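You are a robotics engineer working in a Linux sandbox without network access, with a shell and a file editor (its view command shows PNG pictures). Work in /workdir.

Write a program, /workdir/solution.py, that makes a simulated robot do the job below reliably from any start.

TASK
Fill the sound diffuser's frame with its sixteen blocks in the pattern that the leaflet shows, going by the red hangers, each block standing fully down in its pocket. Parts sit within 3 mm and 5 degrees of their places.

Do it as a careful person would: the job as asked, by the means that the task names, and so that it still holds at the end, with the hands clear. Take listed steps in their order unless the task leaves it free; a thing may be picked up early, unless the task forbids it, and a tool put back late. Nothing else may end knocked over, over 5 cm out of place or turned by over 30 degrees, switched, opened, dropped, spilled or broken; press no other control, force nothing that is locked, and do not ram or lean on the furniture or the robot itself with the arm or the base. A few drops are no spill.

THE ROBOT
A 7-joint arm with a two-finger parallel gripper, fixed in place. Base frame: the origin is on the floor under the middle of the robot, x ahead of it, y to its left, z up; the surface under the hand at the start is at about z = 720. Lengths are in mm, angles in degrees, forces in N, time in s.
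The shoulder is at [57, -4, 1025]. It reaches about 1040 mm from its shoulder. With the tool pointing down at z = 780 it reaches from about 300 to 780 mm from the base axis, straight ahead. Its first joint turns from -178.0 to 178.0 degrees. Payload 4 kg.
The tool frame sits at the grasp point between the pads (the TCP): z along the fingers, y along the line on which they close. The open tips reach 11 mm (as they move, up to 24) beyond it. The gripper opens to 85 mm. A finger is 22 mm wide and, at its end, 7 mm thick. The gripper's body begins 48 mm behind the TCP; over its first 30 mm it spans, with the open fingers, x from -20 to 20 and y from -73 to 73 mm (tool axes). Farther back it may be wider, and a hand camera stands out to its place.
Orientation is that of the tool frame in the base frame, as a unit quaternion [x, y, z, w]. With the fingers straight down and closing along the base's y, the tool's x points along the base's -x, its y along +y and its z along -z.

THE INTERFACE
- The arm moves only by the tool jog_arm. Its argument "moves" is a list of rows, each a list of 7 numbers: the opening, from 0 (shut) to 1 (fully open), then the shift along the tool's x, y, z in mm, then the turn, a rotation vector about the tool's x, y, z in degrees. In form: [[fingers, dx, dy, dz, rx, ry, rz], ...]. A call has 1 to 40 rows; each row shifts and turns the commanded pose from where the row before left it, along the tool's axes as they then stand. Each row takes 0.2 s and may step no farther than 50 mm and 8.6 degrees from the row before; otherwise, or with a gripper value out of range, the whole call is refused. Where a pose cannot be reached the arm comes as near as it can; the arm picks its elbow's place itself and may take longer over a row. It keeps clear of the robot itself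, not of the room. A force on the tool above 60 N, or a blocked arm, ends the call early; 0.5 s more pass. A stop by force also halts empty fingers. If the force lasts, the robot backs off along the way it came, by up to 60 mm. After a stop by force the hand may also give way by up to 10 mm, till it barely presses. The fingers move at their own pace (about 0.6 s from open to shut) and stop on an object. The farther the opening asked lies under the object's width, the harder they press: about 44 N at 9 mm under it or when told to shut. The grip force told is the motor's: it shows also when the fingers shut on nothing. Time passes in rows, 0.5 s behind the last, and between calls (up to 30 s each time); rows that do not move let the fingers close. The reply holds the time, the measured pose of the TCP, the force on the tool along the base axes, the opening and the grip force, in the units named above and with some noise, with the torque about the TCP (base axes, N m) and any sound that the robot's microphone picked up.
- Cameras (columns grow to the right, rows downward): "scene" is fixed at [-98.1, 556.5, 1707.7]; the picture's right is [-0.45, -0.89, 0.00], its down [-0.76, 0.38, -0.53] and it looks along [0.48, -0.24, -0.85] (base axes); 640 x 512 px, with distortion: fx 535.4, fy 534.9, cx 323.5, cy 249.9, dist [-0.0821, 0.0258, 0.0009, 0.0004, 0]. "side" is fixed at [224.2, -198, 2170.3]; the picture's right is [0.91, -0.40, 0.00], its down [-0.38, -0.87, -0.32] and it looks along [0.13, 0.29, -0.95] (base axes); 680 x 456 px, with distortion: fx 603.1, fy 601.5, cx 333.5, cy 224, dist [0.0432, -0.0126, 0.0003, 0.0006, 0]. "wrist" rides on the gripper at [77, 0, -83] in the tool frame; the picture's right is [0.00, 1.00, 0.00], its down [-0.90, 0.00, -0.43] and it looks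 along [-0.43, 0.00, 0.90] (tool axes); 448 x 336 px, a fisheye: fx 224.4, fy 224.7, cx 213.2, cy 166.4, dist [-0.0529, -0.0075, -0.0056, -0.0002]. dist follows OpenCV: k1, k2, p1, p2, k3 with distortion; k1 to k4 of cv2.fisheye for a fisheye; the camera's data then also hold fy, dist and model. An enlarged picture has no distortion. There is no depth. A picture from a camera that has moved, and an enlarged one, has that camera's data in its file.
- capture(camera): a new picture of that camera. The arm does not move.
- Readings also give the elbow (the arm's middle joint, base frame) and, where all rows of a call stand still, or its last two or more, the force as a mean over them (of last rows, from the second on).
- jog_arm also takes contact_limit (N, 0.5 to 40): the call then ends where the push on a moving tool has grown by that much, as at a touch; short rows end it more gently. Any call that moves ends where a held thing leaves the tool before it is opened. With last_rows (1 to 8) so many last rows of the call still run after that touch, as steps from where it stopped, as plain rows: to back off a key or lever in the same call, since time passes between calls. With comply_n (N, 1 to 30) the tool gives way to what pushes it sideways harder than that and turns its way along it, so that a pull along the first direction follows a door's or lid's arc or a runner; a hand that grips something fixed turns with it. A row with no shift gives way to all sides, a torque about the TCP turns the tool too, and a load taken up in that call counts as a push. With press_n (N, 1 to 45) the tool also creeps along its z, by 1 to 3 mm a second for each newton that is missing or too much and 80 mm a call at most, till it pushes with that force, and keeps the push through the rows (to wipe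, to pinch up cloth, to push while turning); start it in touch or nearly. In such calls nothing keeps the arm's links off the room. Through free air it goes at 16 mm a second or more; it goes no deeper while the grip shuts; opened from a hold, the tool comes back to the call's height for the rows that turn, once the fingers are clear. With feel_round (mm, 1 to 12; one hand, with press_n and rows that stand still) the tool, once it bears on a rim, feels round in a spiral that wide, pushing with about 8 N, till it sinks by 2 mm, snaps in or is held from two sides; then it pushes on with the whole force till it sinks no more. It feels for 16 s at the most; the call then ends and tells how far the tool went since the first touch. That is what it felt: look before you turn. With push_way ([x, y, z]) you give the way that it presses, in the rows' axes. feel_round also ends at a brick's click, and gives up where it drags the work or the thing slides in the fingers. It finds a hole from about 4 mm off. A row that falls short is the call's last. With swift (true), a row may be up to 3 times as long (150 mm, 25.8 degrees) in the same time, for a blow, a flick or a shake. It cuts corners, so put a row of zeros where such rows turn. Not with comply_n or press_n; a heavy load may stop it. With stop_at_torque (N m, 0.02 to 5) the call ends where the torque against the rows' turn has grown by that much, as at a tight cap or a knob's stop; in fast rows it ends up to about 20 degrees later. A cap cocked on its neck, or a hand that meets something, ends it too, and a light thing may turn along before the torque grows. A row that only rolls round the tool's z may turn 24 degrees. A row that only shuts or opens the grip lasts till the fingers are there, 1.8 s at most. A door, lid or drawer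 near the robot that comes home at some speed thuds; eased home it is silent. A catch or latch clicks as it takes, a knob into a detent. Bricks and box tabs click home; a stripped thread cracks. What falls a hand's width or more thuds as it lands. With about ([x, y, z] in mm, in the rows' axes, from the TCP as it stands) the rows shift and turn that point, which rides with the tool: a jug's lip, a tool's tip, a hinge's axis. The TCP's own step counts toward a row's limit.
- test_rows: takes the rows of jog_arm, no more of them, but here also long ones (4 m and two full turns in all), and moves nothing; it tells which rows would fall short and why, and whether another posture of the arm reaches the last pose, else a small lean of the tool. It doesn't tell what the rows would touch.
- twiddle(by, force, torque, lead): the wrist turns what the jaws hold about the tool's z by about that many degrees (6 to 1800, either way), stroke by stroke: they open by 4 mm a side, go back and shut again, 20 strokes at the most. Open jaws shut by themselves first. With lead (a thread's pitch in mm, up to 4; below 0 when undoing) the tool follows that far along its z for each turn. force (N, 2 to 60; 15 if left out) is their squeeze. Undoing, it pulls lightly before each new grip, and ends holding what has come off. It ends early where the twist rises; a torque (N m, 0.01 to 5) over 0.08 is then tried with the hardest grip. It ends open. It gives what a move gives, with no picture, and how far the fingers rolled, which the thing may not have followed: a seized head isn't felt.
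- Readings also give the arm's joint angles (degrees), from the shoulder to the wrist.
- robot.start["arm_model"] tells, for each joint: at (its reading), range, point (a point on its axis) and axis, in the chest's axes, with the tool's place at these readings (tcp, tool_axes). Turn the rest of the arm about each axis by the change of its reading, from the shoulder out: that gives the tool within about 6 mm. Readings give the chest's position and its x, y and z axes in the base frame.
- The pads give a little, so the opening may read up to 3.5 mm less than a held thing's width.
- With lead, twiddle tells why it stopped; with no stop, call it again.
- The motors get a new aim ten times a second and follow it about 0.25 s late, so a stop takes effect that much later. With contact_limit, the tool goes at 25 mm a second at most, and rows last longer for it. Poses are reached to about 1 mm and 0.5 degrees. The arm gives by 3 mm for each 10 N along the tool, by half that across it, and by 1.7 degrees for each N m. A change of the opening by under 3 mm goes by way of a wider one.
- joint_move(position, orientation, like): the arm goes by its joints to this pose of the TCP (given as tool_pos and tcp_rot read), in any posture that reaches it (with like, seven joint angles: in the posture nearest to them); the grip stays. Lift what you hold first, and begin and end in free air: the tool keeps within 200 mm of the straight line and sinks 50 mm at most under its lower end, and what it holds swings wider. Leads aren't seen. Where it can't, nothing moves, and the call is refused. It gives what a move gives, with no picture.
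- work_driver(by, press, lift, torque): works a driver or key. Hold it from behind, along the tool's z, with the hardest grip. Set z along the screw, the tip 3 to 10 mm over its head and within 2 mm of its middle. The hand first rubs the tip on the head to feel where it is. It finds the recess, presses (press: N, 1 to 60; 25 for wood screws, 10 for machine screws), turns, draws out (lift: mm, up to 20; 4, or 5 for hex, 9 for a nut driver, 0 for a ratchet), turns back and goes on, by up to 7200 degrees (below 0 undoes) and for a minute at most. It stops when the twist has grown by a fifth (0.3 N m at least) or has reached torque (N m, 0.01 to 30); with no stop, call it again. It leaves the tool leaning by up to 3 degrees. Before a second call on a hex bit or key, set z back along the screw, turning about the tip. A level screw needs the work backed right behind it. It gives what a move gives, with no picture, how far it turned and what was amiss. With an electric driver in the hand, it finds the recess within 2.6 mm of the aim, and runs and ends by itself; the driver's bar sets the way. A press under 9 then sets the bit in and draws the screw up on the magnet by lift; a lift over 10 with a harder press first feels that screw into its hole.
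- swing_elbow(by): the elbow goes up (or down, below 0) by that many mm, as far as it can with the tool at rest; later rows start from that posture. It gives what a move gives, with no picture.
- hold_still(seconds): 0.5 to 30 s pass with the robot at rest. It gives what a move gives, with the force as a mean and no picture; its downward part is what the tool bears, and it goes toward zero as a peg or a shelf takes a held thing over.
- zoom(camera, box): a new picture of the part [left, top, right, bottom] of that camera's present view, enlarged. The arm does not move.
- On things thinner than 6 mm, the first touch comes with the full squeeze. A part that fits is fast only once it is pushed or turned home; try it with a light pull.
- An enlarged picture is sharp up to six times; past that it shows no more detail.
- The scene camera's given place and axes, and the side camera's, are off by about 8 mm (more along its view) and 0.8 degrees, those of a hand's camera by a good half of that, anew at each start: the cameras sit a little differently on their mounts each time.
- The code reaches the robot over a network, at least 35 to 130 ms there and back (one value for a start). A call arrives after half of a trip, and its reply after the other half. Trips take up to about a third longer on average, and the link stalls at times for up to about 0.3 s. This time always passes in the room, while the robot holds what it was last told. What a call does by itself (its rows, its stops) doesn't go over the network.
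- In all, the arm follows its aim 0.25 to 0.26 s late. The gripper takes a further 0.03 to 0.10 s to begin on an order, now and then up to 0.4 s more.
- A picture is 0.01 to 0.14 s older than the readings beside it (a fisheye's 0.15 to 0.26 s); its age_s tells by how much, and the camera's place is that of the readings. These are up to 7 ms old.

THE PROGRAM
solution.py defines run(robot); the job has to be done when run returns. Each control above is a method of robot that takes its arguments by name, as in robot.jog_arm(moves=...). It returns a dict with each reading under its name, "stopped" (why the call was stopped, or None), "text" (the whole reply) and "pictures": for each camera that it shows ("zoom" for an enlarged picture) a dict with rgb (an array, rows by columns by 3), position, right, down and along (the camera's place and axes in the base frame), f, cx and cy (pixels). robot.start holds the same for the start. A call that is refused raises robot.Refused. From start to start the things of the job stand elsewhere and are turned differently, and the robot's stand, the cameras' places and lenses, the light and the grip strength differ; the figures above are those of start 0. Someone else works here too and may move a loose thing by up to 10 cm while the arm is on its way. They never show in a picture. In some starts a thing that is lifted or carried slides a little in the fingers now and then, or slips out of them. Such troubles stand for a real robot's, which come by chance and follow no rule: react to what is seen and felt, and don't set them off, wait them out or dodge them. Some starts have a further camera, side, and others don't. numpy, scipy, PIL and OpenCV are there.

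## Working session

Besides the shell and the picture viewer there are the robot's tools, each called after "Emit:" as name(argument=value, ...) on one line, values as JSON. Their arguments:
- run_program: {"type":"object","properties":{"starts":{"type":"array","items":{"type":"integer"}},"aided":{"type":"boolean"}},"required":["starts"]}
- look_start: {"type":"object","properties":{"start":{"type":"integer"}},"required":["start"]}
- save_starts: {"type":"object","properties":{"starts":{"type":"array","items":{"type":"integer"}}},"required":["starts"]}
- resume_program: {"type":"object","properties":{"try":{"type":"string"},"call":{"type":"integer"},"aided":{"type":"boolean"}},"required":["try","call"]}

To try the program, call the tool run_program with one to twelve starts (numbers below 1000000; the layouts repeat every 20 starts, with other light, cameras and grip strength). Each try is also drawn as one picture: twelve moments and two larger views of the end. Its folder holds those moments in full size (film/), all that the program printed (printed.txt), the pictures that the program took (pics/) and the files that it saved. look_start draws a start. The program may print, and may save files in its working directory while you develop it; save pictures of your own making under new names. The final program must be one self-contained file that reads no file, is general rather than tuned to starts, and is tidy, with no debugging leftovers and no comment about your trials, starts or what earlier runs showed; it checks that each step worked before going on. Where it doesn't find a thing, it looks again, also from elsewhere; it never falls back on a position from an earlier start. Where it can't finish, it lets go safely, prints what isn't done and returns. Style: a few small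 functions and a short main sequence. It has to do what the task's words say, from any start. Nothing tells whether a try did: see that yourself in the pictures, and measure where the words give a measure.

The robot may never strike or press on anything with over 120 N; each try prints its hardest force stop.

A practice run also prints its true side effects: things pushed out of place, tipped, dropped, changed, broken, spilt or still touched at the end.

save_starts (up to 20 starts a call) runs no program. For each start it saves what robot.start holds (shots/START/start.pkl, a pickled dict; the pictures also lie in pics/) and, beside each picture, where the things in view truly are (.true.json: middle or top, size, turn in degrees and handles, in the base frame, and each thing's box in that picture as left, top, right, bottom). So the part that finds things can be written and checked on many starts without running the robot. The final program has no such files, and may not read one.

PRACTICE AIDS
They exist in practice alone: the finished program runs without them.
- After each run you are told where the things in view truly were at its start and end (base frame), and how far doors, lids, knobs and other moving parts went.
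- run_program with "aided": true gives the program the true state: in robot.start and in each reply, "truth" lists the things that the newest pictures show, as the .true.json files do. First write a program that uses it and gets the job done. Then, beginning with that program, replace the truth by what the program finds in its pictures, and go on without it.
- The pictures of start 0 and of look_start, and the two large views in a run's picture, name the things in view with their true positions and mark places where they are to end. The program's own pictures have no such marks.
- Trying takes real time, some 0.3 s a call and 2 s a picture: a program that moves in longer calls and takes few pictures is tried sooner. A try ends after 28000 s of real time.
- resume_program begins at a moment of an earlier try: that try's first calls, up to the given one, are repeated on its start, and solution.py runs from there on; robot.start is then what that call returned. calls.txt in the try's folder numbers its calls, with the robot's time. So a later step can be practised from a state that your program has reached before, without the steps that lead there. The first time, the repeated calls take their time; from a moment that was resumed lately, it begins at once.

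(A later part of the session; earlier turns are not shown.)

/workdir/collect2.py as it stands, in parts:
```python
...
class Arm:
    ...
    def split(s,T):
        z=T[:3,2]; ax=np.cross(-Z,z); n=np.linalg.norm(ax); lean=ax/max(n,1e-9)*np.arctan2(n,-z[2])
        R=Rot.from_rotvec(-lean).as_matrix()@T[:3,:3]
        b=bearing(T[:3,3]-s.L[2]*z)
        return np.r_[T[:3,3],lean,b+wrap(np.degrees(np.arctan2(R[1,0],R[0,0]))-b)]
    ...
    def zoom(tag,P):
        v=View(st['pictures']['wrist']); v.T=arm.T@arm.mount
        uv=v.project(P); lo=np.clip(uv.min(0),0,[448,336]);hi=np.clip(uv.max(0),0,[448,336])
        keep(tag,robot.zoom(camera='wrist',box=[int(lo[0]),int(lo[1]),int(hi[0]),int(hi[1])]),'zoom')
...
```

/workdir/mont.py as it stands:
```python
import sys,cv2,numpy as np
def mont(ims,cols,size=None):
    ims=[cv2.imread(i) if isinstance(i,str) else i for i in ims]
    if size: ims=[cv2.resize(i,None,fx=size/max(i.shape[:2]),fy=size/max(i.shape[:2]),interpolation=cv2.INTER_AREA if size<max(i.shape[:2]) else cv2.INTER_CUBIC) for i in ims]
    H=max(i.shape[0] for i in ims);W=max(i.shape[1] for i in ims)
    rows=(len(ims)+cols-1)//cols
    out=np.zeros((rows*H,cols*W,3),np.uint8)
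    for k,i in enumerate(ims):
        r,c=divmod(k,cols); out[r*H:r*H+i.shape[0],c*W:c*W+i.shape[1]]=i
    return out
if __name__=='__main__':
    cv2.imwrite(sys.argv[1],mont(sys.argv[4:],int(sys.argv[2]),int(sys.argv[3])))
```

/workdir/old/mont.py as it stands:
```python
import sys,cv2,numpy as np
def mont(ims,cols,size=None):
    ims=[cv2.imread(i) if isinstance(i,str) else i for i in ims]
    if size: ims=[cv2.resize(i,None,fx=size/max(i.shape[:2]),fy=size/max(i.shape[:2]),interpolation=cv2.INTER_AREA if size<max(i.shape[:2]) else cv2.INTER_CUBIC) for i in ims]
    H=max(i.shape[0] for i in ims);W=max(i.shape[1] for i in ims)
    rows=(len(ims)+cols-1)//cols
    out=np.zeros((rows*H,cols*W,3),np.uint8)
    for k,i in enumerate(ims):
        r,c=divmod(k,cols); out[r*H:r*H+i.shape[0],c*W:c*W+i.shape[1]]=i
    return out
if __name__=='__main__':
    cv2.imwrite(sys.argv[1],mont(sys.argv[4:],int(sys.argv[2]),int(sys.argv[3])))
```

```bash
cd /workdir; cat > t56.py <<'E'
import glob,cv2,numpy as np
from mont import mont
ims=[]
for d in sorted(glob.glob('runs/015*')):
    fs=sorted(glob.glob(d+'/pics/*zoom.png'),key=lambda f:int(f.split('/')[-1].split('_')[0]))[-4:]
    for f in (fs[1],fs[3]):
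        im=cv2.imread(f); k=330/max(im.shape[:2]); im=cv2.resize(im,None,fx=k,fy=k,interpolation=cv2.INTER_AREA)
        im=np.clip((im/255.)**0.75*255,0,255).astype(np.uint8)
        o=np.zeros((330,330,3),np.uint8); o[:im.shape[0],:im.shape[1]]=im
        cv2.putText(o,d[-3:],(4,18),0,0.6,(0,255,255),2); ims.append(o)
cv2.imwrite('pics/t56.png',np.vstack([np.hstack(ims[i:i+6]) for i in range(0,24,6)]))
E
python t56.py
```

```text
(no output)
```

View /workdir/pics/t56.png

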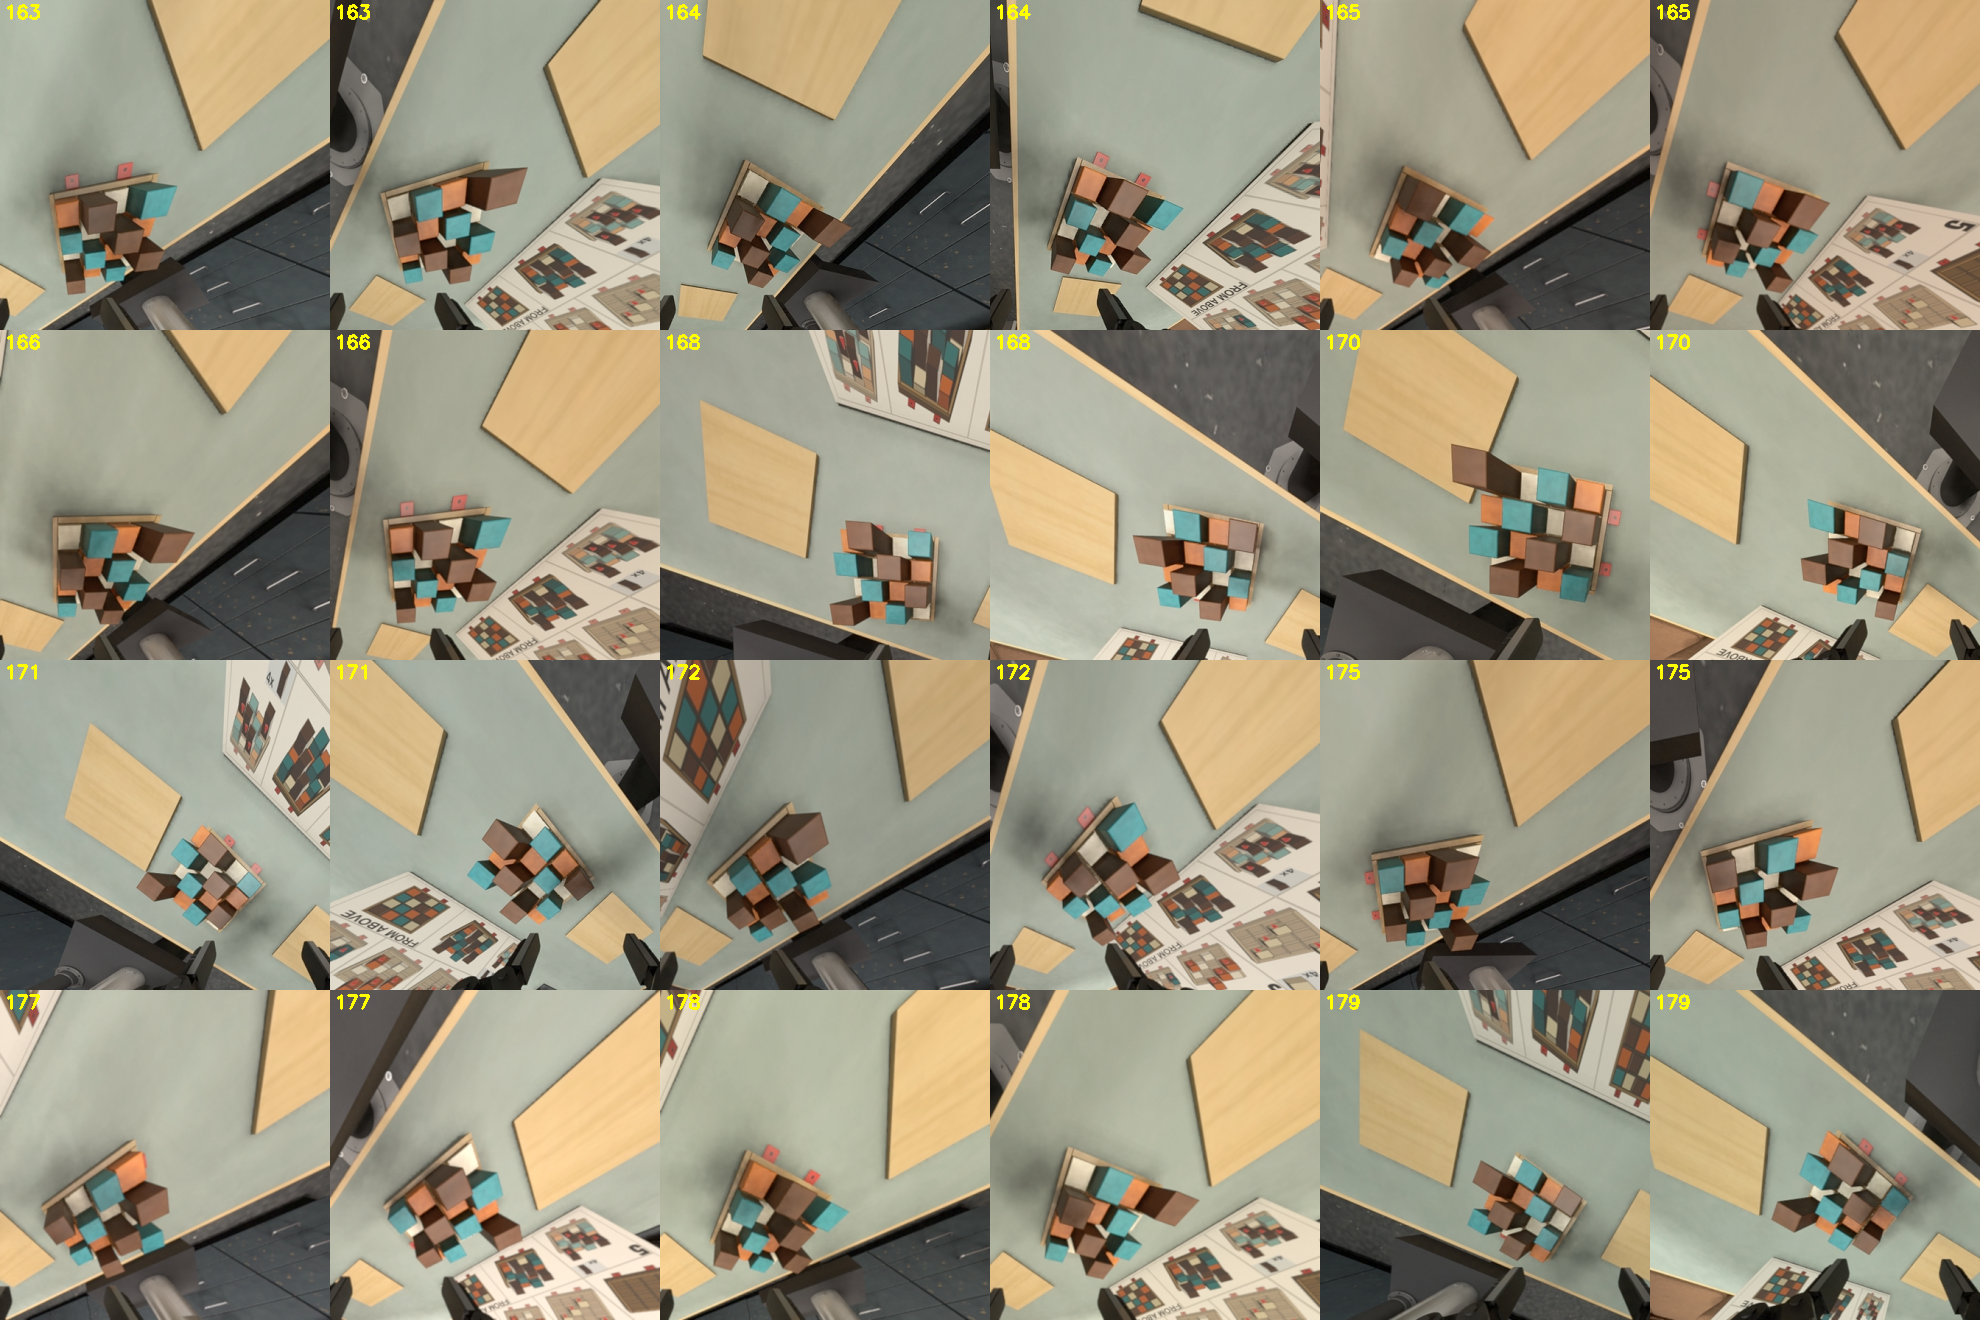

